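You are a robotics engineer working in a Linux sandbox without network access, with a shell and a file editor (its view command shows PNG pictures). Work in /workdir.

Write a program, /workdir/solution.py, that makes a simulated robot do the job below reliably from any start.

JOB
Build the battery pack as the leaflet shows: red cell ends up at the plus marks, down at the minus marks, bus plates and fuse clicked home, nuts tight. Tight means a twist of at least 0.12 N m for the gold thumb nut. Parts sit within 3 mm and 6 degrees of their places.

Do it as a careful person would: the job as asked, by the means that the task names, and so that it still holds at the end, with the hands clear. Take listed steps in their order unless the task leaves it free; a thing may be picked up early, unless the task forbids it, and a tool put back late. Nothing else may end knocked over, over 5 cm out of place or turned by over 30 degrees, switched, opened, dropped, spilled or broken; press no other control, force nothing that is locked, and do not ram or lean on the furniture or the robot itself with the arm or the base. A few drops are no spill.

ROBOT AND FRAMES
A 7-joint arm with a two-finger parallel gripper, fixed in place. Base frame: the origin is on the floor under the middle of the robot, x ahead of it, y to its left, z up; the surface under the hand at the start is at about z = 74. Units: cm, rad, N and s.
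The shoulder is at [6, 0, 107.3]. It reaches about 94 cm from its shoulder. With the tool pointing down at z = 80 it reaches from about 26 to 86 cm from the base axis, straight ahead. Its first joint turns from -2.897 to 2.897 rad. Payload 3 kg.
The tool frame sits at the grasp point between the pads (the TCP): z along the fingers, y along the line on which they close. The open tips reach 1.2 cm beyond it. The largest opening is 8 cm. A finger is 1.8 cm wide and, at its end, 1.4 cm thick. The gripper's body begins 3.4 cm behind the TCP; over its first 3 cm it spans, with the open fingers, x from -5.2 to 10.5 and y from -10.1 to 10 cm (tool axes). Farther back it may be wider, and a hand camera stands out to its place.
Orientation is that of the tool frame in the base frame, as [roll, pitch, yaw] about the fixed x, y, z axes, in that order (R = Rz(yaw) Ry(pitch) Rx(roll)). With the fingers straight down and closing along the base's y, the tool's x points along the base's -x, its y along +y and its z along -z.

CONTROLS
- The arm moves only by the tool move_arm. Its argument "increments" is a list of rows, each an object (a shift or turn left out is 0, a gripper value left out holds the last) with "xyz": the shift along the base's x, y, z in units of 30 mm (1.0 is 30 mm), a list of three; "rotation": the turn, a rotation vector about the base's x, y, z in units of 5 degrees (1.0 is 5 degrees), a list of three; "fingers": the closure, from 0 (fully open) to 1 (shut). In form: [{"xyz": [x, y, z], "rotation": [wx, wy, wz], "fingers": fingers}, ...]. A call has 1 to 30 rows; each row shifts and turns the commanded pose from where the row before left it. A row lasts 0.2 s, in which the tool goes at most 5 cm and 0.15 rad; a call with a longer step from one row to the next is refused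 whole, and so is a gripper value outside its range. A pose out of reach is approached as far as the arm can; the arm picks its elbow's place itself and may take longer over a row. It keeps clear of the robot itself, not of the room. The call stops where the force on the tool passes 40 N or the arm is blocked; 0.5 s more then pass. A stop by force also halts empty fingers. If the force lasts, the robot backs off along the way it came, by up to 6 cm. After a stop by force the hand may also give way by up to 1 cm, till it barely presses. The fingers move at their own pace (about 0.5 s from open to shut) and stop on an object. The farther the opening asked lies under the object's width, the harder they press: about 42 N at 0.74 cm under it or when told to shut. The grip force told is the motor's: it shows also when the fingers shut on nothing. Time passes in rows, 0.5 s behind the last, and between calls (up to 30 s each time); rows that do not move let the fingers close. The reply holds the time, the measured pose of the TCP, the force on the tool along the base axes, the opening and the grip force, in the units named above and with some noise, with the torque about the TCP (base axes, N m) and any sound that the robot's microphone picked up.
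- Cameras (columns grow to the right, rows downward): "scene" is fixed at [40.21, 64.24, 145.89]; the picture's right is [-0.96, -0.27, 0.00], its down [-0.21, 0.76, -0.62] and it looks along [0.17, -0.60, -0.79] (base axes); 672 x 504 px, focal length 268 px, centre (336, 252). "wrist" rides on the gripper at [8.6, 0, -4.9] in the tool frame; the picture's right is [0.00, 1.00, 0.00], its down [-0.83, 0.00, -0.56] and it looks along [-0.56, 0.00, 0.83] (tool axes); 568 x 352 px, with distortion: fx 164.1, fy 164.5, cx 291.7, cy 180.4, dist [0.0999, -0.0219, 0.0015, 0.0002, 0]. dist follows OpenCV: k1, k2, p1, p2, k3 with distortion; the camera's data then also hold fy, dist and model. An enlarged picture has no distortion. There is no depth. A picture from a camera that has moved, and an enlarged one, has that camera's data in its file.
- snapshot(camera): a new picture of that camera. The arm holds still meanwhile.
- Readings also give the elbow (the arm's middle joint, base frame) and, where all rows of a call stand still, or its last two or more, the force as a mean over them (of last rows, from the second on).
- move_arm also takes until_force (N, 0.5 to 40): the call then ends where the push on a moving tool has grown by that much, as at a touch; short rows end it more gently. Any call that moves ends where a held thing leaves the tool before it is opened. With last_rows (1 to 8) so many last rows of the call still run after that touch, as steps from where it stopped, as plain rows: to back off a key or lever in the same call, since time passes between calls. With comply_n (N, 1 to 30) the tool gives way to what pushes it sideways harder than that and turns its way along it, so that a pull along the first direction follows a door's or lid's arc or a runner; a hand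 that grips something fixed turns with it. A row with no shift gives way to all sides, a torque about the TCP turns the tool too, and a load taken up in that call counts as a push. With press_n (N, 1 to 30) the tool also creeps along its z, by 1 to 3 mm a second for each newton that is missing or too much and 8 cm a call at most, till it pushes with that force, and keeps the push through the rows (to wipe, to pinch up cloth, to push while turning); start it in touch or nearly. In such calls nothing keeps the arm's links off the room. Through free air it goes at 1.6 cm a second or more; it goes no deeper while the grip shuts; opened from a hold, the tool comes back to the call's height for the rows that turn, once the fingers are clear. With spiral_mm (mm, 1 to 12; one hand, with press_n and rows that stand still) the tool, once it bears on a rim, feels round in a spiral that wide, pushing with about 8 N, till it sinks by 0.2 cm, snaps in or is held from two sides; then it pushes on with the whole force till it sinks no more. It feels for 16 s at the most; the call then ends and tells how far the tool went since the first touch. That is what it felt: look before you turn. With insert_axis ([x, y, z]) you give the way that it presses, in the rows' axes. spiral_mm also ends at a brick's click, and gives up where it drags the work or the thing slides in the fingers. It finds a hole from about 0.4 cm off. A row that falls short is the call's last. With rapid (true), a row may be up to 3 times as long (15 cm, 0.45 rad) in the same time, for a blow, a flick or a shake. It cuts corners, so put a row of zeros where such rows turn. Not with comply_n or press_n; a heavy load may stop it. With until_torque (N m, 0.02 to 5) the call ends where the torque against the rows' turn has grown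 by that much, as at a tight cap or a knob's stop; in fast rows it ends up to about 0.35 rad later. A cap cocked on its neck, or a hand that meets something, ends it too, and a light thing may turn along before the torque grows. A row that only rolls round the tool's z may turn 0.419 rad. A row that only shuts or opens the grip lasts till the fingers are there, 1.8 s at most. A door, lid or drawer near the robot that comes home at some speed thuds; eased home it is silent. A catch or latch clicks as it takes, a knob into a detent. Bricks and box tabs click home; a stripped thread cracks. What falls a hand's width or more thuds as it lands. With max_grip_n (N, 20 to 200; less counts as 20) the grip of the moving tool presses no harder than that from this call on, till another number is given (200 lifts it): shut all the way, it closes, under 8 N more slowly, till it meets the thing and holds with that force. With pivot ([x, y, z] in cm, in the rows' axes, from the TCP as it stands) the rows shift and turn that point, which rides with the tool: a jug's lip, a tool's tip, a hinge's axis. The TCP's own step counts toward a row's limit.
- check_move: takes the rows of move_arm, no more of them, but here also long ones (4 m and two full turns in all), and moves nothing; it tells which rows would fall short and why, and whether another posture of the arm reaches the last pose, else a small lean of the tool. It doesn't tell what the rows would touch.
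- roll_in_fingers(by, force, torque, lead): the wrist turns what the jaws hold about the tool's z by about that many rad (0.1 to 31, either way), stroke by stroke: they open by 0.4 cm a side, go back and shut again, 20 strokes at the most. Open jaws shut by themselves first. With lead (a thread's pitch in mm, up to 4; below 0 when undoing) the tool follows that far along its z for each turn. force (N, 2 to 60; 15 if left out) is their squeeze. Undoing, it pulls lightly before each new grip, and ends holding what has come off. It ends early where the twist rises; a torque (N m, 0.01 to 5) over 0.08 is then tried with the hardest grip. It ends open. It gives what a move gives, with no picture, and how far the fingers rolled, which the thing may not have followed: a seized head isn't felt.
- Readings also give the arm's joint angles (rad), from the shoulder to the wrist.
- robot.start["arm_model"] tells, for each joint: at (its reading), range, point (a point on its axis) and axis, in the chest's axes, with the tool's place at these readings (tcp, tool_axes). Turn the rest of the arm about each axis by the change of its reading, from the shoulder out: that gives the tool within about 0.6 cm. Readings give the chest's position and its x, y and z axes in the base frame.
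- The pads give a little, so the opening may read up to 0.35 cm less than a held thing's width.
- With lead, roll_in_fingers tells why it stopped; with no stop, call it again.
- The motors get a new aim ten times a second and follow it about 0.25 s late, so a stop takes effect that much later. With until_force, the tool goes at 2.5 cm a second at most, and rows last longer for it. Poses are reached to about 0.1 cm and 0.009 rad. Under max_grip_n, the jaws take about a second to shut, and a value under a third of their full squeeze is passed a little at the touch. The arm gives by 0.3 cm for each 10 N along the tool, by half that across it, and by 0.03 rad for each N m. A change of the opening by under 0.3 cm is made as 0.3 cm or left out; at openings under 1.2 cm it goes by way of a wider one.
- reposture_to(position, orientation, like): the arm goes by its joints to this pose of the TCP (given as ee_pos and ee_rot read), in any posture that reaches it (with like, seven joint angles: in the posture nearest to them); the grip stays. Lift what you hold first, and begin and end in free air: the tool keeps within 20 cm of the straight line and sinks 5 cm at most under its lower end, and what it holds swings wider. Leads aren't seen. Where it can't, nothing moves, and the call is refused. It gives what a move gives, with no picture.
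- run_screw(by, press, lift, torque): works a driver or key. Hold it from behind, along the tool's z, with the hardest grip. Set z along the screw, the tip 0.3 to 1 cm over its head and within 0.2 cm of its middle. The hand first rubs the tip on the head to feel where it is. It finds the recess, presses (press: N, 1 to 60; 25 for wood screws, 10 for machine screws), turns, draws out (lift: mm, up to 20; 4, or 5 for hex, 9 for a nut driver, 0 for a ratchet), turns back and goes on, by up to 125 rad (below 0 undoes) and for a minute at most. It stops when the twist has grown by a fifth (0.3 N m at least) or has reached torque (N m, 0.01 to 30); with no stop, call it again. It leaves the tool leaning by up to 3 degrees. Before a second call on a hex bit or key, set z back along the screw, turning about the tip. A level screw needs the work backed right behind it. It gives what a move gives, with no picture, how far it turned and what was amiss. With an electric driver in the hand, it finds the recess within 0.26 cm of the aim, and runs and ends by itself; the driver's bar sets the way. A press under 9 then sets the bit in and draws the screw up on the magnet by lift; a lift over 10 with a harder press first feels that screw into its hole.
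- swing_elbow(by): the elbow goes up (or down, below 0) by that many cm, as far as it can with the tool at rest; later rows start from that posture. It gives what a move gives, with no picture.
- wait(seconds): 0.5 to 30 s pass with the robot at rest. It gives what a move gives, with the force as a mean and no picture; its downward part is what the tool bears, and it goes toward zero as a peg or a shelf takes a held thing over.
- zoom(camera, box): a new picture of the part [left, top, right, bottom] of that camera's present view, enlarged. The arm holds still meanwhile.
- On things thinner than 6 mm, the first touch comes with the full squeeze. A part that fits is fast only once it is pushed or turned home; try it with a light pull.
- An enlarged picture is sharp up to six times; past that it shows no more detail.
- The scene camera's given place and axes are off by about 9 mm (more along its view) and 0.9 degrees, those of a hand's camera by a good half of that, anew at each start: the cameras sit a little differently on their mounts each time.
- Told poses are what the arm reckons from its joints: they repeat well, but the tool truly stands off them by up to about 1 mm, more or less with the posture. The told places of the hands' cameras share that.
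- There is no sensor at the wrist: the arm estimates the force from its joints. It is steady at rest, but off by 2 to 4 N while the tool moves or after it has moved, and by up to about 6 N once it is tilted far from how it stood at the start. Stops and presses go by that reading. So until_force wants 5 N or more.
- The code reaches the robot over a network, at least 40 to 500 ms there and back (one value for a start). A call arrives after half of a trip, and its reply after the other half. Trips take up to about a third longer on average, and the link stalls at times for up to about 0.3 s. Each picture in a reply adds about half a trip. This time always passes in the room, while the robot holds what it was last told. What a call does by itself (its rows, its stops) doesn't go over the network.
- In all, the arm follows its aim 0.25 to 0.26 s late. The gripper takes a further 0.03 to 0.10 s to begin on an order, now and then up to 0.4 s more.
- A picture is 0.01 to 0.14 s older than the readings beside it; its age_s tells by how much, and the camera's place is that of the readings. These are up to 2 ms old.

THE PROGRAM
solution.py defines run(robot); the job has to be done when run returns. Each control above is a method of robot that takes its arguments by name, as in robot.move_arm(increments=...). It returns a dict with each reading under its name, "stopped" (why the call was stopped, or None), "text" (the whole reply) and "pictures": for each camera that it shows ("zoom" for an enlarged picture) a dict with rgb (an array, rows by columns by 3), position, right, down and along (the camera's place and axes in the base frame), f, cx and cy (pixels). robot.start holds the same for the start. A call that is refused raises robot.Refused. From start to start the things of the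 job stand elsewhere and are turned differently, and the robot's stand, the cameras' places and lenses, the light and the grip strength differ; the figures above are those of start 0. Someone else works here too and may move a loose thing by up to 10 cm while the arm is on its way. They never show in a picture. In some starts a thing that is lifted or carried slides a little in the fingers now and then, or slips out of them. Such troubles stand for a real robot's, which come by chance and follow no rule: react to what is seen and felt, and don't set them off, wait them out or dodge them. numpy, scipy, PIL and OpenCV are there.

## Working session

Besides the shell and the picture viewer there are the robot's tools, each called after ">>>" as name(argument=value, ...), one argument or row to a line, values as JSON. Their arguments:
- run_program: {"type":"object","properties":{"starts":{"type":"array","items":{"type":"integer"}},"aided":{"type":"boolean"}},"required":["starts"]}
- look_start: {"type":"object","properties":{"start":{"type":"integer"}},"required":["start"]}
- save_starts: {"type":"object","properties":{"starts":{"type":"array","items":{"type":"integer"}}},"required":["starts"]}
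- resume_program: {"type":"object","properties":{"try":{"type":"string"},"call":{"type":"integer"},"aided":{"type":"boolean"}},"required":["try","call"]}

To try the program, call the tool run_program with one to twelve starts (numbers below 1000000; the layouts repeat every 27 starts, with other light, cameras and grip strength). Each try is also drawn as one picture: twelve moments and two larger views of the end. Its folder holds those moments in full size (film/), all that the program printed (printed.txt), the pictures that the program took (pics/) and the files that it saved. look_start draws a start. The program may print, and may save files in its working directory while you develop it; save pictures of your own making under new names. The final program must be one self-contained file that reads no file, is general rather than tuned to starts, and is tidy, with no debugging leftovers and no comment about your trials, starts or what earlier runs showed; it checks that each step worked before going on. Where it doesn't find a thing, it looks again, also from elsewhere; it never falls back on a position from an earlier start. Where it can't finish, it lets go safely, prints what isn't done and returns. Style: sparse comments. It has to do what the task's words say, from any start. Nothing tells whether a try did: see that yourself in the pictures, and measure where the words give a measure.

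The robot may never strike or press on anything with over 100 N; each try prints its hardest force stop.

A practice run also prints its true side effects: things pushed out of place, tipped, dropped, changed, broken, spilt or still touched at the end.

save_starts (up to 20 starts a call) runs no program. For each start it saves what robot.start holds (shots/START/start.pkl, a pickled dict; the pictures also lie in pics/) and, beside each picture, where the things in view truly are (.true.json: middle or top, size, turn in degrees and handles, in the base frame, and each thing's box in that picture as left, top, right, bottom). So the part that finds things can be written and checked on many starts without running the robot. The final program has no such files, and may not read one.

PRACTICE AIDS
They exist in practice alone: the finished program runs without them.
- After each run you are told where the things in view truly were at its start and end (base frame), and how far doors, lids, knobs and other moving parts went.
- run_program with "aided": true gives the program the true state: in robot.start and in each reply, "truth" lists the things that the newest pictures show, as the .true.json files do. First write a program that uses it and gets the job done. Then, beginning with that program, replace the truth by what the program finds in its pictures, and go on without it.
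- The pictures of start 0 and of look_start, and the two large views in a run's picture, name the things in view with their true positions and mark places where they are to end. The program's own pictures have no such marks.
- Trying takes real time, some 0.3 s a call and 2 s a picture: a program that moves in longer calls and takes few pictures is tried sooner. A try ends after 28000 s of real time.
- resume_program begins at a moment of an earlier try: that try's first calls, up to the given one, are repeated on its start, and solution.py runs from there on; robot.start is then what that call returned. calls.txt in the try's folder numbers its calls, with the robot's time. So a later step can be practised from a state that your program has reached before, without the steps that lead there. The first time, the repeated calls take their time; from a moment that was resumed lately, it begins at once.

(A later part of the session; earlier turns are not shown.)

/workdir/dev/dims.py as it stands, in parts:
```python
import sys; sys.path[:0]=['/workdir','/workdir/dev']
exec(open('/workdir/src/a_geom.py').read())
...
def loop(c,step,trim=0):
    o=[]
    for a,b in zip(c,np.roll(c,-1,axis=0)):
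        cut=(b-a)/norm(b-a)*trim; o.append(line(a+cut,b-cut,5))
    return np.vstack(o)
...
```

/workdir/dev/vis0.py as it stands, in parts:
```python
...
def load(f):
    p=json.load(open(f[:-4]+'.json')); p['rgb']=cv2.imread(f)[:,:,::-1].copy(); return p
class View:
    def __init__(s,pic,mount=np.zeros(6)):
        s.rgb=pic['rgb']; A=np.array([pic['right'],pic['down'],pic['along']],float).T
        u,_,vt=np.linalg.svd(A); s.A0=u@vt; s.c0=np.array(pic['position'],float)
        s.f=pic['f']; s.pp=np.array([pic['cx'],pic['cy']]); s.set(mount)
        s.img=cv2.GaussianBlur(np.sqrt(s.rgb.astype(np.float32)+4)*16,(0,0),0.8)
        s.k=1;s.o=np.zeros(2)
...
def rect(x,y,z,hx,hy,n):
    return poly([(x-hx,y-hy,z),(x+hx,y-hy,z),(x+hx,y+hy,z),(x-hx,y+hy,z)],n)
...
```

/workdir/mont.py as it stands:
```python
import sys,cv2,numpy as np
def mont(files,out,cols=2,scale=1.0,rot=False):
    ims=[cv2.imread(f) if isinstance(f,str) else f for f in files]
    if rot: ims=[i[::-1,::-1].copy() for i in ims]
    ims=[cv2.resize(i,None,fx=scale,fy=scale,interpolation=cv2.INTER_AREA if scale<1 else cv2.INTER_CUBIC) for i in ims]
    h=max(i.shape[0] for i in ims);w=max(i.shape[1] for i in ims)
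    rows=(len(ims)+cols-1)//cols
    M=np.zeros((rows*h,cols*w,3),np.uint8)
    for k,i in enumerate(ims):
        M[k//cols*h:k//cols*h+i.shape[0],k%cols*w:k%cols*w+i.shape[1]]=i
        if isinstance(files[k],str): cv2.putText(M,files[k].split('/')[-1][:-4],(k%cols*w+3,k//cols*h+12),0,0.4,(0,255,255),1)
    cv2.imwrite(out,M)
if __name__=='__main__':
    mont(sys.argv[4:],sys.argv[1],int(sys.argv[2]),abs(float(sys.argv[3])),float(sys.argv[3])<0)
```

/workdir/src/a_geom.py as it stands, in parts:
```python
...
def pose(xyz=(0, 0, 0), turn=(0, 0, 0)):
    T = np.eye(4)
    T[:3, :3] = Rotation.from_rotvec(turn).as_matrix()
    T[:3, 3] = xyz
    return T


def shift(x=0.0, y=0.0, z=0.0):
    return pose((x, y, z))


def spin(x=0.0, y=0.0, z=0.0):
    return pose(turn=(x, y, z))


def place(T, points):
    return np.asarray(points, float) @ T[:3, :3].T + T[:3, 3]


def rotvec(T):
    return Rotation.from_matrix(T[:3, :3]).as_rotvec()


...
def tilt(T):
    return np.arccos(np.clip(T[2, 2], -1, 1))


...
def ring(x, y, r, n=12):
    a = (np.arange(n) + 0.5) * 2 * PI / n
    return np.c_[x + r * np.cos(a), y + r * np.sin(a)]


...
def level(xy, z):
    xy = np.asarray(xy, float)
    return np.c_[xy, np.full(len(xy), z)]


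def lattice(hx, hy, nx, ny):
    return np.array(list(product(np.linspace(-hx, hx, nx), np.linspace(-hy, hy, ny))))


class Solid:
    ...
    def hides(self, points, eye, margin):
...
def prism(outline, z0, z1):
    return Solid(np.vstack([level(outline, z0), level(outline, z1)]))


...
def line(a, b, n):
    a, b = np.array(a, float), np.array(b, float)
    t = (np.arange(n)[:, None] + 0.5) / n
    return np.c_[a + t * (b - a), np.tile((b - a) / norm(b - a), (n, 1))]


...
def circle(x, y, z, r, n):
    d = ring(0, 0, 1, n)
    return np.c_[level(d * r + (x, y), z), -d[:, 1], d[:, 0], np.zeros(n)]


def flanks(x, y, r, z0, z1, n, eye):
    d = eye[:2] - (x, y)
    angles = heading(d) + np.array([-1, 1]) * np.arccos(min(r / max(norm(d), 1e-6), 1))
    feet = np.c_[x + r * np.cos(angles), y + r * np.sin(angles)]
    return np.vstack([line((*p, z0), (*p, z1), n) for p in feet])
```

View /workdir/pics/m.png

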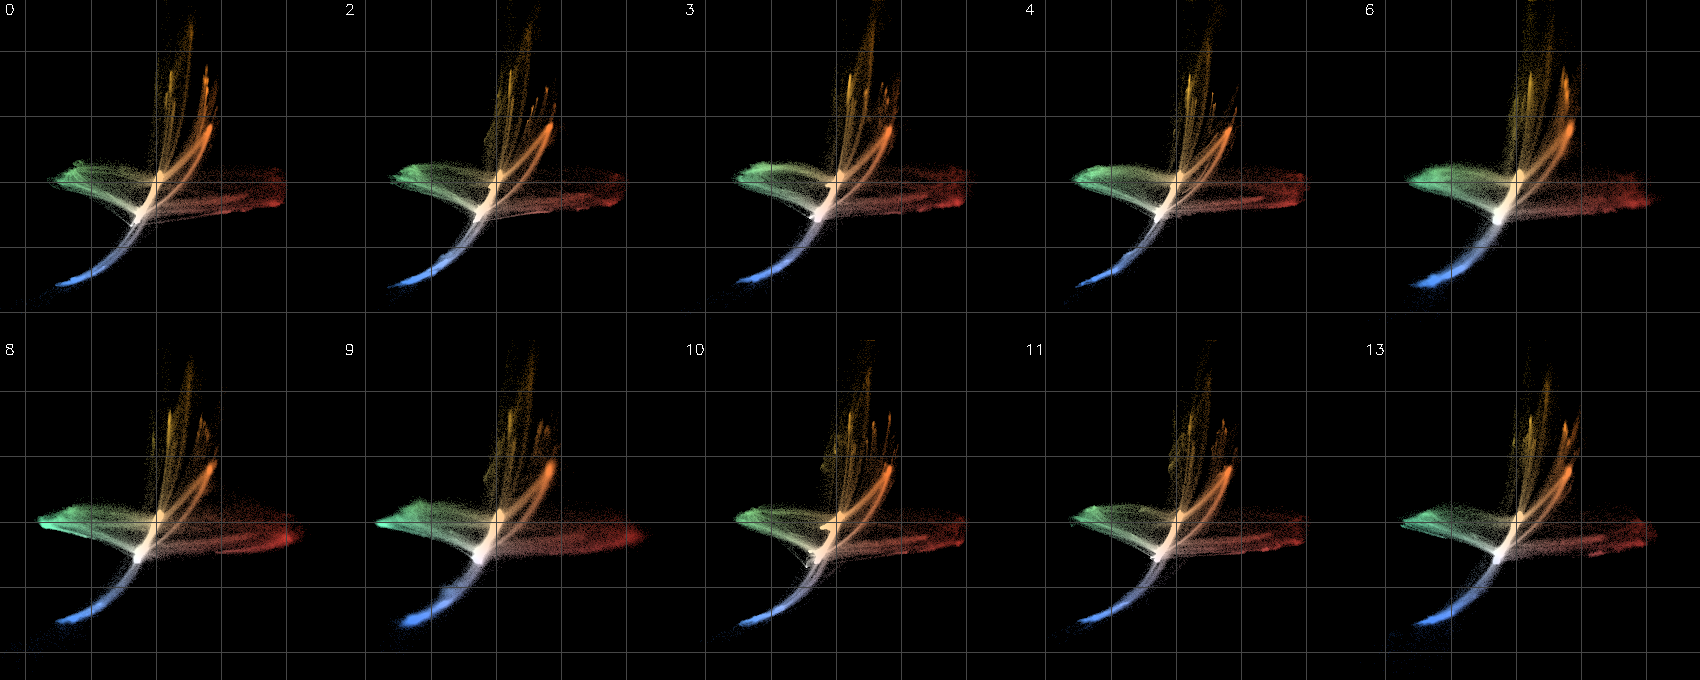

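```bash
cd /workdir; cat > src/b_parts.py <<'EOF'


# ---------------------------------------------------------------- the parts

WOOD, GREEN, RED, BLUE, ORANGE, GOLD, GREY, BLACK, KNOWN, AROUND = range(10)

COLUMNS = (-3.75, -1.25, 1.25, 3.75)
POCKETS = list(product(COLUMNS, (-1.25, 1.25)))
PEGS = (-2.5, 2.5)
POSTS = (-6.2, 6.2)
SOCKET = -1.0

# Heights over the bench of the holder and of the parts' undersides in the pack.
RIM_Z, POST_Z = 3.96, 10.5
CELL_Z, SPACER_Z, PLATE_Z, LID_Z, NUT_Z, FUSE_Z = 0.9, 6.6, 7.9, 7.8, 9.55, 10.88


@dataclass(eq=False)
class Shape:
    name: str
    solids: list
    edges: list
    probes: list                                  # (colour, points), main colour first
    rods: list = field(default_factory=list)      # (x, y, r, z0, z1, samples)
    rests: list = field(default_factory=lambda: [np.eye(4)])
    fold: int = 1                                 # symmetry about z; 0 is round

    def __post_init__(self):
        self.corners = np.vstack([s.corners for s in self.solids])
        self.middle = (self.corners.min(0) + self.corners.max(0)) / 2
        self.radius = norm(self.corners - self.middle, axis=1).max()
        self.colours = [colour for colour, _ in self.probes]

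    def outline(self, eye):
        return np.vstack(self.edges + [flanks(*rod, eye) for rod in self.rods])


@dataclass(eq=False)
class Thing:
    shape: Shape
    T: np.ndarray

    @property
    def middle(self):
        return place(self.T, self.shape.middle)

    @property
    def corners(self):
        return place(self.T, self.shape.corners)


def jig_shape():
    solids = [prism(rect(0, 0, 9.0, 3.8), 0, 0.4)]
    solids += [prism(rect(0, s * 2.95, 4.2, 0.25), 0, 1.2) for s in (-1, 1)]
    solids += [prism(rect(s * 7.45, 0, 0.3, 1.0), 0, 1.2) for s in (-1, 1)]
    return Shape("jig", solids, [loop(level(rect(0, 0, 8.985, 3.786), 0.4), 0.9)],
                 [(GREY, level(loop(level(rect(0, 0, 8.5, 3.4), 0), 1.5)[:, :2], 0.4))], fold=2)


def mark_spots(x):
    return np.array(list(product((x - 0.58, x + 0.58), (-2.69, 2.69), (2.22, 3.38))))


def holder_shape():
    solids = [prism(rect(0, 0, 5.15, 2.65), 0, RIM_Z), prism(rect(0, 0, 7.1, 1.2), 0, 1.8)]
    edges = [loop(level(rect(0, 0, 5.152, 2.651), RIM_Z), 0.65)]
    edges += [circle(x, y, RIM_Z, 1.215, 14) for x, y in POCKETS]
    for x, y in product(COLUMNS, (-2.688, 2.688)):
        edges.append(loop(np.insert(rect(x, 2.795, 0.912, 0.965), 1, y, axis=1), 0.6))
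    rods = []
    for x in POSTS:
        solids += [prism(ring(x, 0, 0.47), 0, SPACER_Z), prism(ring(x, 0, 0.27), 0, POST_Z)]
        rods += [(x, 0, 0.45, 3.0, 6.3, 6), (x, 0, 0.24, 7.0, 10.1, 8)]
    probes = [(BLACK, level(lattice(4.9, 2.4, 9, 5), RIM_Z)),
              (RED, np.vstack([mark_spots(x) for x in COLUMNS[0::2]] * 2)),
              (GREY, np.vstack([mark_spots(x) for x in COLUMNS[1::2]] + [JIG.probes[0][1]]))]
    return Shape("holder", solids, edges, probes, rods)


def tray_shape():
    rings = list(product((-7.2, -2.4, 2.4, 7.2), (-2.4, 2.4)))
    solids = [prism(rect(0, 0, 9.4, 4.6), 0, 0.4)] + [prism(ring(x, y, 1.45), 0, 1.8) for x, y in rings]
    return Shape("tray", solids, [loop(level(rect(0, 0, 9.39, 4.59), 0.4), 0.9)],
                 [(GREY, level(lattice(9.1, 4.3, 11, 7), 0.4))], fold=2)


def stand_shape():
    solids = [prism(rect(0, 0, 2.4, 1.2), 0, 0.2), prism(rect(0, 0, 1.8, 0.7), 0, 1.5)]
    edges = [loop(level(rect(0, 0, 2.39, 1.2), 0.2), 0.4), loop(level(rect(0, 0, 1.8, 0.7), 1.5), 0.4, 0.3)]
    points = np.vstack([level(lattice(2.2, 1.0, 7, 4), 0.2), level(lattice(1.5, 0.5, 5, 2), 1.5)])
    return Shape("fuse stand", solids, edges, [(GREY, points)], fold=2)


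def cell_shape():
    edges = [circle(0, 0, 3.42, 1.04, 20), circle(0, 0, 3.5, 0.49, 10), circle(0, 0, 2.2, 1.05, 20),
             circle(0, 0, -3.48, 1.0, 20), circle(0, 0, -3.5, 0.85, 14)]
    probes = [(GREEN, np.vstack([level(ring(0, 0, 0.8, 6), z) for z in np.linspace(-2.7, 1.1, 6)])),
              (RED, np.vstack([level(ring(0, 0, 0.85, 8), z) for z in (2.8, 3.2)])),
              (GREY, level(ring(0, 0, 0.35, 3), -3.5))]
    rests = [shift(z=3.5), shift(z=3.5) @ spin(x=PI), shift(z=1.04) @ spin(y=PI / 2)]
    return Shape("cell", [prism(ring(0, 0, 1.06, 16), -3.5, 3.5)], edges, probes,
                 [(0, 0, 1.025, -3.3, 2.1, 16), (0, 0, 1.05, 2.3, 3.3, 3)], rests, 0)


def eared_slab(hx, hy, top):
    """The solids and edges that spacer and lid have in common."""
    ear = np.array([(5.3, 1.3), (5.6, 1.3), (6.85, 0.87), (7.1, 0.3)])
    ears = np.vstack([ear * s for s in product((-1, 1), repeat=2)])
    edges = [circle(x, 0, top, 0.293, 10) for x in POSTS]
    for s, z in product((-1, 1), (0, top)):
        edges.append(line((-hx, s * hy, z), (hx, s * hy, z), 14))
        edges += [line((t * hx, s * 1.4, z), (t * hx, s * hy, z), 4) for t in (-1, 1)]
    for s, t in product((-1, 1), repeat=2):
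        edges.append(line((t * 5.6, s * 1.3, top), (t * 6.85, s * 0.87, top), 3))
    return [prism(rect(0, 0, hx, hy), 0, top), prism(ears, 0, top)], edges


def spacer_shape():
    solids, edges = eared_slab(5.15, 2.645, 1.2)
    solids += [prism(rect(x, 0, 0.28, 0.28), 1.2, 1.85) for x in PEGS]
    edges += [circle(x, y, 1.2, 1.1, 12) for x, y in POCKETS]
    webs = np.vstack([lattice(4.95, 2.4, 5, 3), lattice(5.6, 0.9, 2, 2), lattice(6.7, 0.45, 2, 2)])
    return Shape("spacer", solids, edges,
                 [(GREY, np.vstack([level(webs, 1.2)] * 2 + [level(lattice(4.95, 2.45, 5, 2), 0.2)]))], fold=2)


def lid_shape():
    solids, edges = eared_slab(5.2, 2.62, 1.78)
    solids += [prism(rect(SOCKET, 0, 1.8, 0.69), 1.78, 3.08), prism(rect(2.6, 0, 0.4, 0.78), 1.78, 3.35)]
    edges += [loop(level(rect(SOCKET, 0, 1.8, 0.69), z), 0.35, 0.3) for z in (1.78, 3.08)]
    edges += [loop(level(rect(SOCKET + x, 0, 0.475, 0.125), 3.08), 0.2, 0.05) for x in (-0.83, 0.83)]
    edges += [loop(level(rect(2.6, 0, 0.4, 0.78), z), 0.35, 0.2) for z in (1.78, 3.35)]
    top = np.vstack([lattice(4.9, 2.35, 9, 2), lattice(6.7, 0.45, 2, 2), lattice(4.6, 0.8, 2, 2)])
    probes = [(BLUE, np.vstack([level(top, 1.78), level(lattice(4.9, 2.35, 5, 2), 0.2)])),
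              (BLACK, level(lattice(1.4, 0.3, 5, 2) + (SOCKET, 0), 2.7)),
              (GOLD, level(lattice(0.15, 0.4, 2, 3) + (2.6, 0), 2.5))]
    return Shape("lid", solids, edges, probes)


def plate_shape():
    rounded = np.vstack([rect(0, 0, 2.1, 1.7), rect(0, 0, 1.7, 2.1)])
    edges = [loop(level(rect(0, 0, 2.09, 2.09), z), 0.3, 0.6) for z in (0.03, 0.2)]
    edges += [circle(x, y, 0.2, 0.395, 10) for x, y in rect(0, 0, 1.25, 1.25)]
    edges += [loop(level(rect(0, 0, 0.735, 0.735), z), 0.3, 0.1) for z in (0.2, 1.16)]
    probes = [(ORANGE, loop(level(rect(0, 0, 1.88, 1.88), 0.2), 0.45, 0.3)[:, :3]),
              (BLACK, level(lattice(0.5, 0.5, 4, 4), 0.9)),
              (GREY, level(rect(0, 0, 1.25, 1.25), 0.2))]
    return Shape("bus plate", [prism(rounded, 0, 0.2), prism(rect(0, 0, 0.74, 0.74), 0.2, 1.17)],
                 edges, probes, fold=4)


def nut_shape():
    edges = [circle(0, 0, 1.2, 0.83, 24), circle(0, 0, 0, 0.83, 24), circle(0, 0, 1.2, 0.28, 14)]
    points = np.vstack([level(ring(0, 0, 0.62, 8), z) for z in (0.2, 1.1)])
    return Shape("nut", [prism(ring(0, 0, 0.85, 16), 0, 1.2)], edges, [(GOLD, points)],
                 [(0, 0, 0.84, 0.1, 1.1, 5)], [np.eye(4), shift(-0.6, 0, 0.84) @ spin(y=PI / 2)], 0)


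def fuse_shape():
    solids = [prism(rect(0, 0, 1.44, 0.44), 0, 2.05)]
    edges = [loop(level(rect(0, 0, 1.425, 0.42), z), 0.25, 0.1) for z in (0, 2.05)]
    edges += [line((x, y, 0.1), (x, y, 1.95), 7) for x, y in rect(0, 0, 1.425, 0.42)]
    for x in (-0.83, 0.83):
        solids.append(prism(rect(x, 0, 0.4, 0.02), -1.25, 0))
        edges += [line((x + s, 0, -0.1), (x + s, 0, -0.9), 5) for s in (-0.42, 0.42)]
        edges.append(line((x - 0.22, 0, -1.25), (x + 0.22, 0, -1.25), 4))
    body = np.array(list(product(np.linspace(-1.25, 1.25, 4), (-0.3, 0.3), (0.2, 1.0, 1.85))))
    blades = np.array(list(product((-0.95, -0.7, 0.7, 0.95), (0,), (-0.6, -1.0))))
    return Shape("fuse", solids, edges, [(ORANGE, body), (GREY, blades)],
                 rests=[shift(0, 0.4, 0.44) @ spin(x=PI / 2)], fold=2)


JIG = jig_shape()
HOLDER, TRAY, STAND = holder_shape(), tray_shape(), stand_shape()
CELL, SPACER, PLATE = cell_shape(), spacer_shape(), plate_shape()
LID, NUT, FUSE = lid_shape(), nut_shape(), fuse_shape()
EOF
cat > src/c_vision.py <<'EOF'


# ---------------------------------------------------------------- vision

# What the colour of a pixel (column) says for a probe of a model (row).
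EVIDENCE = np.full((10, 9), -0.5)
EVIDENCE[:, WOOD] = -1.5
np.fill_diagonal(EVIDENCE, 1.0)
EVIDENCE[AROUND] = -0.2
EVIDENCE[AROUND, WOOD] = 0.4
EVIDENCE[:, KNOWN] = 0.0

RANDOM = np.random.default_rng(0)


def chroma(rgb):
    log = np.log(cv2.GaussianBlur(rgb.astype(np.float32), (0, 0), 0.8) + 8)
    return np.dstack([log[..., 0] - log[..., 1], log[..., 1] - log[..., 2], log.max(2)])


def wood_colour(rgb):
    c = chroma(rgb).reshape(-1, 3)
    warm = (c[:, 0] > 0.03) & (c[:, 0] < 0.35) & (c[:, 1] > 0.17) & (c[:, 1] < 0.65) & (c[:, 2] > 4.6)
    return np.median(c[warm], axis=0) if warm.mean() > 0.1 else None


def classify(rgb, wood):
    a, b, light = np.moveaxis(chroma(rgb) - wood, 2, 0)
    woody = (abs(a) < 0.1) & (abs(b) < 0.12)
    if woody.mean() > 0.1:
        light = light - np.median(light[woody])
    rules = [(b < -0.55, BLUE), ((a < -0.33) & (b > -0.3), GREEN), ((a > 0.25) & (b < 0.1), RED),
             (light < -1.05, BLACK), ((a > 0.14 + 0.13 * b) & (b >= 0.1), ORANGE),
             (b > 0.27, GOLD), (b < -0.16, GREY)]
    return np.select(*zip(*rules), WOOD).astype(np.uint8)


class View:
    """An undistorted picture; mount is the camera's true pose in its told one."""

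    def __init__(self, picture, wood, mount):
        rgb = picture["rgb"]
        axes = np.array([picture[k] for k in ("right", "down", "along")], float).T
        self.told = pose(picture["position"], Rotation.from_matrix(axes).as_rotvec())
        self.f, self.centre = picture["f"], np.array([picture["cx"], picture["cy"]])
        self.size = np.array(rgb.shape[1::-1])
        self.image = cv2.GaussianBlur(np.sqrt(rgb.astype(np.float32) + 4) * 16, (0, 0), 0.8)
        self.label = classify(rgb, wood)
        self.remount(mount)

    def remount(self, mount):
        self.T = self.told @ mount
        self.eye = self.T[:3, 3]

    def project(self, points):
        q = (points - self.eye) @ self.T[:3, :3]
        return q[..., :2] / np.maximum(q[..., 2:], 0.1) * self.f + self.centre

    def within(self, uv, border=0):
        return ((uv >= border) & (uv < self.size - 1 - border)).all(-1)

    def colours(self, points):
        uv = self.project(points)
        inside = self.within(uv)
        u, v = np.moveaxis(np.where(inside[..., None], uv + 0.5, 0).astype(int), -1, 0)
        return np.where(inside, self.label[v, u], KNOWN)

    def scale(self, point):
        return self.f / max((point - self.eye) @ self.T[:3, 2], 1.0)

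    def explain(self, thing, colours=None, margin=0.15):
        """Takes a thing's pixels (of the given colours, else all) out of further searches."""
        mask = np.zeros_like(self.label)
        for solid in thing.shape.solids:
            corners = place(thing.T, solid.corners)
            if ((corners - self.eye) @ self.T[:3, 2]).min() > 1:
                cv2.fillConvexPoly(mask, cv2.convexHull(self.project(corners).astype(np.int32)), 1)
        size = 2 * int(min(margin * self.scale(thing.middle), 8) + 1) + 1
        mask = cv2.dilate(mask, np.ones((size, size), np.uint8)) > 0
        self.label[mask if colours is None else mask & np.isin(self.label, colours)] = KNOWN

    def edge_samples(self, thing, others):
        """The thing's edge samples that this view can see, in the thing's frame."""
        E = thing.shape.outline(place(inv(thing.T), self.eye))
        E = E[self.within(self.project(place(thing.T, E[:, :3])), 4)]
        for other in [thing, *others]:
            back = inv(other.T)
            points, eye = place(back @ thing.T, E[:, :3]), place(back, self.eye)
            hidden = np.zeros(len(E), bool)
            for solid in other.shape.solids:
                hidden |= solid.hides(points, eye, -0.045 if other is thing else 0.03)
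            E = E[~hidden]
        return E

    def normals(self, T, E):
        uv = self.project(place(T, E[:, :3]))
        along = self.project(place(T, E[:, :3] + 0.01 * E[:, 3:])) - uv
        along /= norm(along, axis=1, keepdims=True) + 1e-12
        return uv, along, np.c_[along[:, 1], -along[:, 0]]

    def match(self, T, E, reach):
        """The picture's edge next to each sample: place, normal, offset, and whether found."""
        uv, along, normal = self.normals(T, E)
        if not len(E):
            return uv, normal, np.zeros(0), np.zeros(0, bool)
        k = np.arange(-reach - 1, reach + 1.01, 0.5)
        profile = 0
        for side in (-1.5, 0, 1.5):
            at = (uv[:, None] + k[:, None] * normal[:, None] + side * along[:, None]).astype(np.float32)
            profile = profile + cv2.remap(self.image, at[..., 0], at[..., 1], cv2.INTER_LINEAR,
                                          borderMode=cv2.BORDER_REPLICATE) / 3
        slope = norm(profile[:, 2:] - profile[:, :-2], axis=2)
        before, here, after, k = slope[:, :-2], slope[:, 1:-1], slope[:, 2:], k[2:-2]
        merit = np.minimum(here, 25) * (here >= after) * (here > before) * np.exp(-(k / reach) ** 2)
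        i = np.arange(len(E)), merit.argmax(1)
        offset = k[i[1]] + 0.25 * (before[i] - after[i]) / np.minimum(before[i] - 2 * here[i] + after[i], -1e-6)
        found = (merit[i] > 0) & (here[i] > 3.5)
        return uv + offset[:, None] * normal, normal, offset, found


def moved(T, frame, step):
    return frame @ pose(step[:3], step[3:]) @ inv(frame) @ T


def hunt(score, points, frame, spread, rounds=7, count=150):
    """The step, within the spread about the frame's axes, that gives the points their best score."""
    local = place(inv(frame), points)
    best, span = np.zeros((1, 6)), np.array(spread, float)
    for k in range(rounds):
        steps = best[RANDOM.integers(len(best), size=count)] + RANDOM.uniform(-1, 1, (count, 6)) * span * 0.55 ** k
        steps = np.vstack([best, np.clip(steps, -1.3 * span, 1.3 * span)])
        turns = Rotation.from_rotvec(steps[:, 3:]).as_matrix()
        values = score(place(frame, local @ turns.transpose(0, 2, 1) + steps[:, None, :3]), steps)
        best = steps[np.argsort(-values)[:6]]
    return best[0]


def probes_of(thing):
    """Points of a thing with their colours, and a ring of bench around it."""
    points = [place(thing.T, p) for _, p in thing.shape.probes]
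    colours = [np.full(len(p), colour) for colour, p in thing.shape.probes]
    corners = thing.corners
    if thing.shape is not HOLDER:
        padded = (corners[:, None, :2] + ring(0, 0, 0.4, 8)).reshape(-1, 2)
        rim = level(padded[ConvexHull(padded).vertices], corners[:, 2].min())
        closed = np.vstack([rim, rim[:1]])
        run = np.r_[0, np.cumsum(norm(np.diff(closed, axis=0), axis=1))]
        at = np.linspace(0, run[-1], 24, endpoint=False)
        points.append(np.column_stack([np.interp(at, run, c) for c in closed.T]))
        colours.append(np.full(24, AROUND))
    return np.vstack(points), np.concatenate(colours)


def colour_search(thing, views, spread):
    points, colours = probes_of(thing)
    frame = pose(thing.middle)
    step = hunt(lambda P, _: sum(EVIDENCE[colours, v.colours(P)].sum(1) for v in views), points, frame, spread)
    return Thing(thing.shape, moved(thing.T, frame, step))


def colour_merit(thing, views):
    """The evidence for a thing at its pose; 0 where the colours speak against it."""
    points, colours = probes_of(thing)
    seen = np.array([v.colours(points) for v in views])
    body, rim = seen[:, colours != AROUND], seen[:, colours == AROUND]
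    hits, fresh = (body == colours[colours != AROUND]).sum(), (body != KNOWN).sum()
    if hits < 0.45 * body.shape[1] or hits < 0.58 * fresh or (body == WOOD).sum() > 0.2 * fresh:
        return 0.0
    if rim.size and (rim == GREY).sum() > 0.5 * (rim != KNOWN).sum() > 0.25 * rim.shape[1] and thing.shape is not CELL:
        return 0.0
    return EVIDENCE[colours, seen].sum() / body.shape[1]


def refine(thing, views, spread, others=(), frame=None, reaches=(6, 4, 3, 2)):
    """Fits a thing's edges to the views. Returns it and the share of its edges that agree."""
    frame = pose(thing.middle) if frame is None else frame
    spread = np.array(spread, float)
    free = spread > 0
    step = np.zeros(6)
    samples = [v.edge_samples(thing, others) for v in views]
    count = sum(map(len, samples))
    if count < 15:
        return thing, 0.0

    def misfit(x):
        step[free] = x
        T = moved(thing.T, frame, step)
        rows = [((v.project(place(T, E[:, :3])) - uv) * normal).sum(1)[found]
                for v, E, (uv, normal, _, found) in zip(views, samples, matches)]
        return np.concatenate(rows + [0.3 * x / spread[free]] * max(1, count // 40))

    for reach in reaches:
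        T = moved(thing.T, frame, step)
        matches = [v.match(T, E, reach) for v, E in zip(views, samples)]
        step[free] = least_squares(misfit, step[free], loss="cauchy", f_scale=0.25 * reach, max_nfev=12).x
    T = moved(thing.T, frame, step)
    matches = [v.match(T, E, 3) for v, E in zip(views, samples)]
    return Thing(thing.shape, T), sum((found & (abs(offset) < 1.6)).sum() for _, _, offset, found in matches) / count


def candidates(shape, views, grid, spacing, most):
    """Poses on the bench that the colours suggest for a shape."""
    found = []
    for rest in shape.rests:
        points = place(rest, shape.probes[0][1])
        upright = shape.fold == 0 and abs(rest[2, 2]) > 0.5
        width = np.ptp(points[:, :2], axis=0).min()
        votes = 0
        for z in np.percentile(points[:, 2], (15, 50, 85)):
            seen = np.array([v.colours(grid + z * UP) for v in views])
            votes = votes + ((seen == shape.colours[0]).sum(0) - (seen == WOOD).sum(0) * upright) \
                / np.maximum((seen != KNOWN).sum(0), 1.5) / 3
        votes = cv2.GaussianBlur(votes, (0, 0), 0.35 * width / spacing)
        for _ in range(most):
            peak = np.unravel_index(votes.argmax(), votes.shape)
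            if votes[peak] < 0.17:
                break
            spot = grid[peak]
            votes[norm(grid - spot, axis=2) < max(shape.radius * (0.45 if upright else 0.8), 1.2)] = 0
            near = [v for v in views if v.within(v.project(spot), -shape.radius * v.scale(spot))]
            turns = 1 if upright else 4 // (shape.fold if shape.fold and rest[2, 2] > 0.5 else 1)
            slack = 0.7 if upright else 0.4 + 0.35 * shape.radius
            for k in range(turns):
                start = Thing(shape, pose(spot + 0.15 * UP * upright, (0, 0, k * PI / 2)) @ rest)
                thing = colour_search(start, near, (slack, slack, 0.2 * upright, 0, 0, 0 if upright else PI / 4))
                found.append((thing, near))
    return found


def detect(shapes, views, grid, spacing, known):
    """Up to the given number of each shape, best first; their pixels are then explained."""
    pool = [c for shape, count in shapes.items() for c in candidates(shape, views, grid, spacing, 2 * count + 3)]
    things = []
    while pool:
        merits = [colour_merit(thing, near) for thing, near in pool]
        best = int(np.argmax(merits))
        if merits[best] <= 0:
            break
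        thing, near = pool[best]
        pool = [c for k, c in enumerate(pool) if k != best and merits[k] > 0]
        if sum(t.shape is thing.shape for t in things) == shapes[thing.shape]:
            continue
        if any(t.shape is thing.shape and norm(t.middle - thing.middle) < 1.5 for t in things):
            continue
        thing, support = refine(thing, near, resting_spread(thing, len(near) > 1), known + things)
        if support > 0.3:
            things.append(thing)
            for v in near:
                v.explain(thing, thing.shape.colours)
    return things


def standing(thing):
    return abs(thing.T[2, 2]) > 0.8


def resting_spread(thing, stereo):
    """How far a thing on the bench may be off its assumed pose."""
    round_ = thing.shape.fold == 0 and standing(thing)
    lean = 0.05 if stereo and thing.shape in (CELL, FUSE) and not round_ else 0
    return 1, 1, 0.2 if stereo else 0.03, lean, lean, 0 if round_ else 0.3


def bench_grid(frame, xs, ys, spacing):
    x, y = np.meshgrid(np.arange(*xs, spacing), np.arange(*ys, spacing))
    return place(frame, np.dstack([x, y, 0 * x]))


def calibrate(holder, views):
    """The camera's mount and the poses of holder and jig, from views all round them."""
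    matched = []
    for v in views:
        rough = colour_search(holder, [v], (2, 2, 1, 0, 0, 0.15))
        fitted, support = refine(rough, [v], (1, 1, 1, 0.01, 0.01, 0.1), reaches=(9, 7, 5, 4, 3, 2))
        if support > 0.45:
            E = v.edge_samples(fitted, [])
            matched.append((v, 0, E, v.match(fitted.T, E, 2)))
    views = [m[0] for m in matched]
    if len(views) < 3:
        return None

    def unpack(x):
        mount = pose(x[:3], x[3:6])
        for v in views:
            v.remount(mount)
        return [Thing(shape, holder.T @ pose((*p[:2], 0), (0, 0, p[2])))
                for shape, p in ((HOLDER, x[6:9]), (JIG, x[6:9] + x[9:]))], mount

    def misfit(x):
        things, _ = unpack(x)
        rows = [((v.project(place(things[k].T, E[:, :3])) - uv) * normal).sum(1)[found]
                for v, k, E, (uv, normal, _, found) in matched]
        return np.concatenate(rows + [x[9:]])

    x = np.zeros(12)
    for scale, reach in ((10, 4), (1, 4), (0.6, 3), (0.4, 2), (0.4, 2)):
        x = least_squares(misfit, x, loss="cauchy", f_scale=scale, x_scale="jac", max_nfev=25).x
        things, mount = unpack(x)
        matched = []
        for v, k in product(views, (0, 1)):
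            E = v.edge_samples(things[k], things[:k])
            matched.append((v, k, E, v.match(things[k].T, E, reach)))
    if np.median(abs(misfit(x))) > 0.6:
        return None
    return mount, *things
EOF
cat > build.sh <<'EOF'
#!/bin/sh
cd /workdir; cat src/[a-z]_*.py > solution.py; python3 -c "import solution"
EOF
chmod +x build.sh; ./build.sh
cat > dev/t_det.py <<'EOF'
import sys,glob,json,time,pickle; sys.path[:0]=['/workdir','/workdir/dev']
from solution import *
from vis0 import load
from mont import mont
def truth(s):
    th={}
    for c in ('scene','wrist'):
        for t in json.load(open(f'/workdir/shots/{s}/pics/000_{c}.true.json'))['things']: th[(t['name'],tuple(t['centre']))]=t
    return list(th.values())
def draw(pic,v,things,s=1):
    im=cv2.resize(pic['rgb'][:,:,::-1],None,fx=s,fy=s,interpolation=cv2.INTER_CUBIC)
    for t in things:
        E=v.edge_samples(t,[o for o in things if o is not t])
        for p in v.project(place(t.T,E[:,:3])): cv2.circle(im,tuple(np.int32(((p+.5)*s-.5)*16)),12,(255,0,255),-1,cv2.LINE_AA,4)
    return im
PAL=np.array([(120,170,200),(0,200,0),(0,0,255),(255,0,0),(0,120,255),(0,255,255),(200,200,200),(0,0,0),(255,0,255)],np.uint8)
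if __name__=='__main__':
  for s in map(int,sys.argv[1:]):
    pics=[load(f) for f in sorted(glob.glob(f'/workdir/runs/010_start{s}/pics/*zoom.png'))]
    wood=wood_colour(pics[0]['rgb']); t0=time.time()
    v=View(pics[0],wood,np.eye(4))
    h=detect({HOLDER:1},[v],bench_grid(shift(z=74),(-20,100),(-60,100),.5),.5,[])
    if not h: print(s,'no holder'); continue
    V=[View(p,wood,np.eye(4)) for p in pics[7:]]
    h=h[0]; h.T[2,3]=74
    r=calibrate(h,V)
    if r is None: print(s,'no calib',h.T[:3,3]); continue
    mount,holder,jig=r; t1=time.time()
    print(s,'holder',h.T[:2,3].round(2),holder.T[:2,3].round(2),np.degrees(rotvec(holder.T)[2]).round(1),'jig',(inv(holder.T)@jig.T)[:2,3].round(2),'mount',mount[:3,3].round(2),rotvec(mount).round(4),round(t1-t0,1))
    V=[View(p,wood,mount) for p in pics[1:7]]
    known=[holder,jig]; grid=bench_grid(holder.T,(-45,45),(-28,36),.35)
    for v in V: v.explain(holder,[BLACK,GREY,RED]); v.explain(jig,[GREY,BLACK])
    for group in ({CELL:8},{LID:1},{TRAY:1},{PLATE:2,FUSE:1},{SPACER:1},{STAND:1},{NUT:2}):
        known+=detect(group,V,grid,.35,known)
    T=truth(s); out=[]
    for t in known[2:]:
        c=[x for x in T if t.shape.name in x['name'].replace('cell spacer','spacer').replace('cell holder','')]
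        if not c: out.append(f'{t.shape.name}{place(inv(holder.T),t.middle).round(1)}'); continue
        x=min(c,key=lambda x:norm(t.middle-x['centre'])); e=t.middle-x['centre']
        if norm(e)<1: T.remove(x)
        if norm(e)>.3 or abs(np.degrees(tilt(t.T))-x['tilt'])>4: out.append(f"{t.shape.name}@{t.middle.round(1)} e{e.round(2)} tilt {np.degrees(tilt(t.T)):.0f}/{x['tilt']}")
    print('   n',len(known)-2,out,'MISSED',[(x['name'],x['centre']) for x in T if 'holder' not in x['name']],round(time.time()-t1,1))
    mont([draw(p,v,known) for p,v in zip(pics[1:7],V)]+[PAL[v.label] for v in V[3:]],f'/workdir/pics/det{s}.png',3,rot=True)
EOF
python3 dev/t_det.py 0 2 3 4 6 8 9 10 11 13
```

```text
0 holder [55.8  11.94] [55.94 12.09] -93.6 jig [ 0.01 -0.01] mount [ 0.81  0.51 -0.46] [ 0.0102 -0.0409  0.043 ] 0.4
   n 3 ['cell@[83.2 28.5 77.1] e[ 0.78 -1.06 -0.4 ] tilt 0/0', 'lid@[ 65.8 -12.2  75.6] e[-0.88 -0.51 -0.11] tilt 0/0', 'tray[24.8 38.1  0.2]'] MISSED [('lithium cell', [42.9, 27.5, 77.5]), ('lithium cell', [58.3, 28.7, 77.9]), ('lithium cell', [58.3, 33.5, 77.9]), ('lithium cell', [53.5, 28.7, 77.9]), ('lithium cell', [82.4, 29.6, 77.5]), ('lithium cell', [63.1, 28.7, 77.9]), ('lithium cell', [63.1, 33.5, 77.9]), ('lithium cell', [67.9, 28.7, 77.9]), ('grey cell spacer', [41.5, -5.9, 75.0]), ('blue pack lid', [66.7, -11.7, 75.7]), ('copper bus plate', [66.4, 19.2, 74.6]), ('copper bus plate', [67.3, 12.0, 74.6]), ('gold thumb nut', [63.3, -1.9, 74.6]), ('gold thumb nut', [73.1, 12.5, 74.6]), ('orange fuse', [65.1, 5.0, 74.4])] 4.1
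2 no holder
3 holder [38.13 48.24] [38.18 48.07] -48.6 jig [-0.01 -0.  ] mount [ 0.46 -0.21  0.22] [ 0.0013 -0.0373  0.0511] 0.5
   n 3 ['cell@[13.9 69.7 77.3] e[ 0.65  0.68 -0.23] tilt 0/0', 'lid@[61.  62.5 75.6] e[ 4.14 26.32 -0.07] tilt 0/0', 'tray[-18.8   3.4   1. ]'] MISSED [('lithium cell', [14.1, 54.3, 77.5]), ('lithium cell', [32.6, 41.4, 77.5]), ('lithium cell', [24.6, 64.9, 77.9]), ('lithium cell', [24.6, 58.1, 77.9]), ('lithium cell', [31.4, 64.9, 77.9]), ('lithium cell', [28.0, 68.3, 77.9]), ('lithium cell', [34.8, 68.3, 77.9]), ('grey cell spacer', [39.1, 18.7, 75.0]), ('blue pack lid', [56.9, 36.2, 75.7]), ('copper bus plate', [39.0, 63.1, 74.6]), ('copper bus plate', [44.2, 58.3, 74.6]), ('gold thumb nut', [51.0, 53.1, 74.6]), ('orange fuse', [56.6, 48.1, 74.4])] 4.4
4 holder [38.53 54.95] [38.14 55.13] -47.3 jig [-0. -0.] mount [0.13 0.34 0.67] [ 0.0078 -0.0156  0.0391] 0.5
   n 9 ['cell@[31.6 69.4 77.2] e[ 0.75 -0.13 -0.71] tilt 0/0', 'cell@[26.1 81.6 77.3] e[ 1.07  0.68 -0.19] tilt 0/0', 'cell@[37.3 67.4 77.7] e[ 0.52 -0.25  0.18] tilt 0/0', 'cell@[21.5 77.5 77.6] e[ 0.47 -0.07  0.1 ] tilt 0/0', 'cell@[28.9 75.6 77.5] e[ 0.87  0.15 -0.43] tilt 180/180', 'cell@[35.5 75.  77. ] e[ 0.73 -0.42 -0.93] tilt 0/180', 'lid@[63.5 66.4 75.1] e[29.25 31.98 -0.59] tilt 0/0', 'tray[-19.3   4.    0.9]', 'nut@[68.4 61.  75.7] e[20.05  2.01  1.07] tilt 90/0'] MISSED [('lithium cell', [24.6, 72.0, 77.9]), ('lithium cell', [24.6, 65.2, 77.9]), ('lithium cell', [25.0, 80.9, 77.5]), ('lithium cell', [30.9, 69.5, 77.9]), ('lithium cell', [34.8, 75.4, 77.9]), ('grey cell spacer', [22.1, 50.3, 75.0]), ('blue pack lid', [34.3, 34.4, 75.7]), ('copper bus plate', [48.1, 67.5, 74.6]), ('copper bus plate', [42.3, 63.1, 74.6]), ('gold thumb nut', [48.3, 59.0, 74.6]), ('gold thumb nut',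 [50.3, 42.9, 74.6]), ('orange fuse', [62.1, 39.5, 74.4])] 4.7
6 no holder
8 holder [71.35  7.83] [70.92  6.9 ] -58.4 jig [-0.01 -0.01] mount [-5.3   1.07  0.2 ] [ 0.0022  0.3021 -0.4603] 0.6
   n 6 ['cell@[52.5 21.7 76.4] e[-9.81 -4.55 -1.15] tilt 0/0', 'cell@[100.4  26.8  75.1] e[17.5   3.08 -2.77] tilt 87/180', 'tray[-4.3 35.4  0.8]', 'spacer@[108.8   8.6  78.5] e[44.23 26.62  3.48] tilt 0/0', 'fuse stand[28.3 26.7  0.7]', 'nut@[98.5 -0.1 84.1] e[11.24  3.5   9.47] tilt 90/0'] MISSED [('lithium cell', [62.3, 26.3, 77.5]), ('lithium cell', [73.6, 17.0, 75.4]), ('lithium cell', [73.3, 28.5, 77.9]), ('lithium cell', [68.5, 23.7, 77.9]), ('lithium cell', [83.7, 36.5, 77.5]), ('lithium cell', [77.5, 17.2, 75.0]), ('lithium cell', [78.1, 28.5, 77.9]), ('lithium cell', [82.9, 23.7, 77.9]), ('grey cell spacer', [64.6, -18.0, 75.0]), ('blue pack lid', [76.0, -14.5, 75.7]), ('copper bus plate', [84.1, 14.4, 74.6]), ('copper bus plate', [87.1, 2.1, 74.6]), ('gold thumb nut', [80.4, 2.7, 74.6]), ('gold thumb nut', [87.3, -3.6, 74.6]), ('orange fuse', [84.3, -16.6, 74.4])] 3.5
9 no holder
10 holder [46.37 48.29] [45.29 48.01] -42.1 jig [-0.01 -0.02] mount [-0.6  -0.1   0.54] [ 0.0051  0.037  -0.04  ] 0.5
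   n 4 ['cell@[34.2 60.9 78. ] e[-0.86 -0.55  0.15] tilt 0/0', 'lid@[60.8 33.2 75.6] e[ 0.12  0.27 -0.12] tilt 0/0', 'tray[-19.3   4.6   1. ]', 'fuse@[68.2 43.5 74.5] e[-0.28  1.42 -0.14] tilt 88/90'] MISSED [('lithium cell', [21.3, 61.1, 77.5]), ('lithium cell', [35.1, 61.5, 77.9]), ('lithium cell', [31.7, 64.9, 77.9]), ('lithium cell', [31.7, 58.1, 77.9]), ('lithium cell', [27.4, 70.2, 77.5]), ('lithium cell', [38.5, 64.9, 77.9]), ('lithium cell', [35.1, 68.3, 77.9]), ('lithium cell', [41.9, 68.3, 77.9]), ('grey cell spacer', [50.7, 24.7, 75.0]), ('copper bus plate', [44.8, 62.0, 74.6]), ('copper bus plate', [50.1, 57.1, 74.6]), ('gold thumb nut', [56.4, 46.1, 74.6]), ('gold thumb nut', [63.5, 43.7, 74.6]), ('orange fuse', [68.5, 42.1, 74.6])] 3.9
11 no holder
13 no holder
```

```bash
cd /workdir; cat > dev/t_h.py <<'EOF'
from t_det import *
import solution as S
ims=[]
for s in (2,6,9,11,13,0):
    pic=load(sorted(glob.glob(f'/workdir/runs/010_start{s}/pics/*zoom.png'))[0])
    wood=wood_colour(pic['rgb']); v=View(pic,wood,np.eye(4))
    C=candidates(HOLDER,[v],bench_grid(shift(z=74),(-20,100),(-60,100),.5),.5,5)
    sc=[]
    for t,n in C:
        P,c=probes_of(t); l=v.colours(P); sc.append(EVIDENCE[c,l].sum())
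    for i in np.argsort(sc)[::-1][:3]:
        t=C[i][0]; P,c=probes_of(t); l=v.colours(P)
        print(s,t.T[:2,3].round(1),np.degrees(rotvec(t.T)[2]).round(),sc[i],(l==c).mean().round(2),(l==WOOD).mean().round(2),colour_merit(t,[v]),refine(t,[v],(1,1,1,0,0,.3))[1])
    ims+=[PAL[v.label]]
mont(ims,'/workdir/pics/m.png',3,rot=True)
EOF
cd dev; python3 t_h.py
```

```text
2 [56.4  2. ] -90.0 42.0 0.57 0.02 0.0 0.92578125
2 [56.4  1.8] 90.0 36.5 0.53 0.0 0.0 0.9182879377431906
2 [66.5 66.1] -123.0 15.5 0.42 0.0 0.0 0.4107883817427386
6 [-19.5  47.8] 14.0 13.5 0.39 0.0 0.0 0.09545454545454546
6 [-19.   45.9] -154.0 13.0 0.39 0.01 0.0 0.07272727272727272
6 [-10.9  48.1] 37.0 12.5 0.4 0.0 0.0 0.17803030303030304
9 [ 7.3 25.3] -27.0 26.5 0.43 0.0 0.0 0.2845528455284553
9 [ 8.4 24.7] -29.0 26.0 0.46 0.0 0.0 0.28112449799196787
9 [ 8.  26.1] -44.0 24.0 0.46 0.0 0.0 0.25461254612546125
11 [56.5 17.4] -91.0 37.5 0.54 0.02 0.0 0.8913043478260869
11 [56.5 17.3] 90.0 33.5 0.51 0.0 0.0 0.894927536231884
11 [63.5 80.3] -99.0 4.0 0.34 0.03 0.0 0.5823529411764706
13 [ 2.9 23.7] -0.0 38.0 0.55 0.02 0.0 0.2535211267605634
13 [ 4.3 23.7] -179.0 37.0 0.55 0.03 0.0 0.30633802816901406
13 [ 3.5 23.4] -5.0 31.5 0.51 0.02 0.0 0.23591549295774647
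0 [55.8 12. ] -91.0 45.0 0.62 0.06 0.36 0.928030303030303
0 [55.6 12.3] 89.0 31.0 0.5 0.01 0.0 0.9318181818181818
0 [ 88.2 -10.6] -79.0 21.5 0.34 0.0 0.0 0.5463917525773195
```

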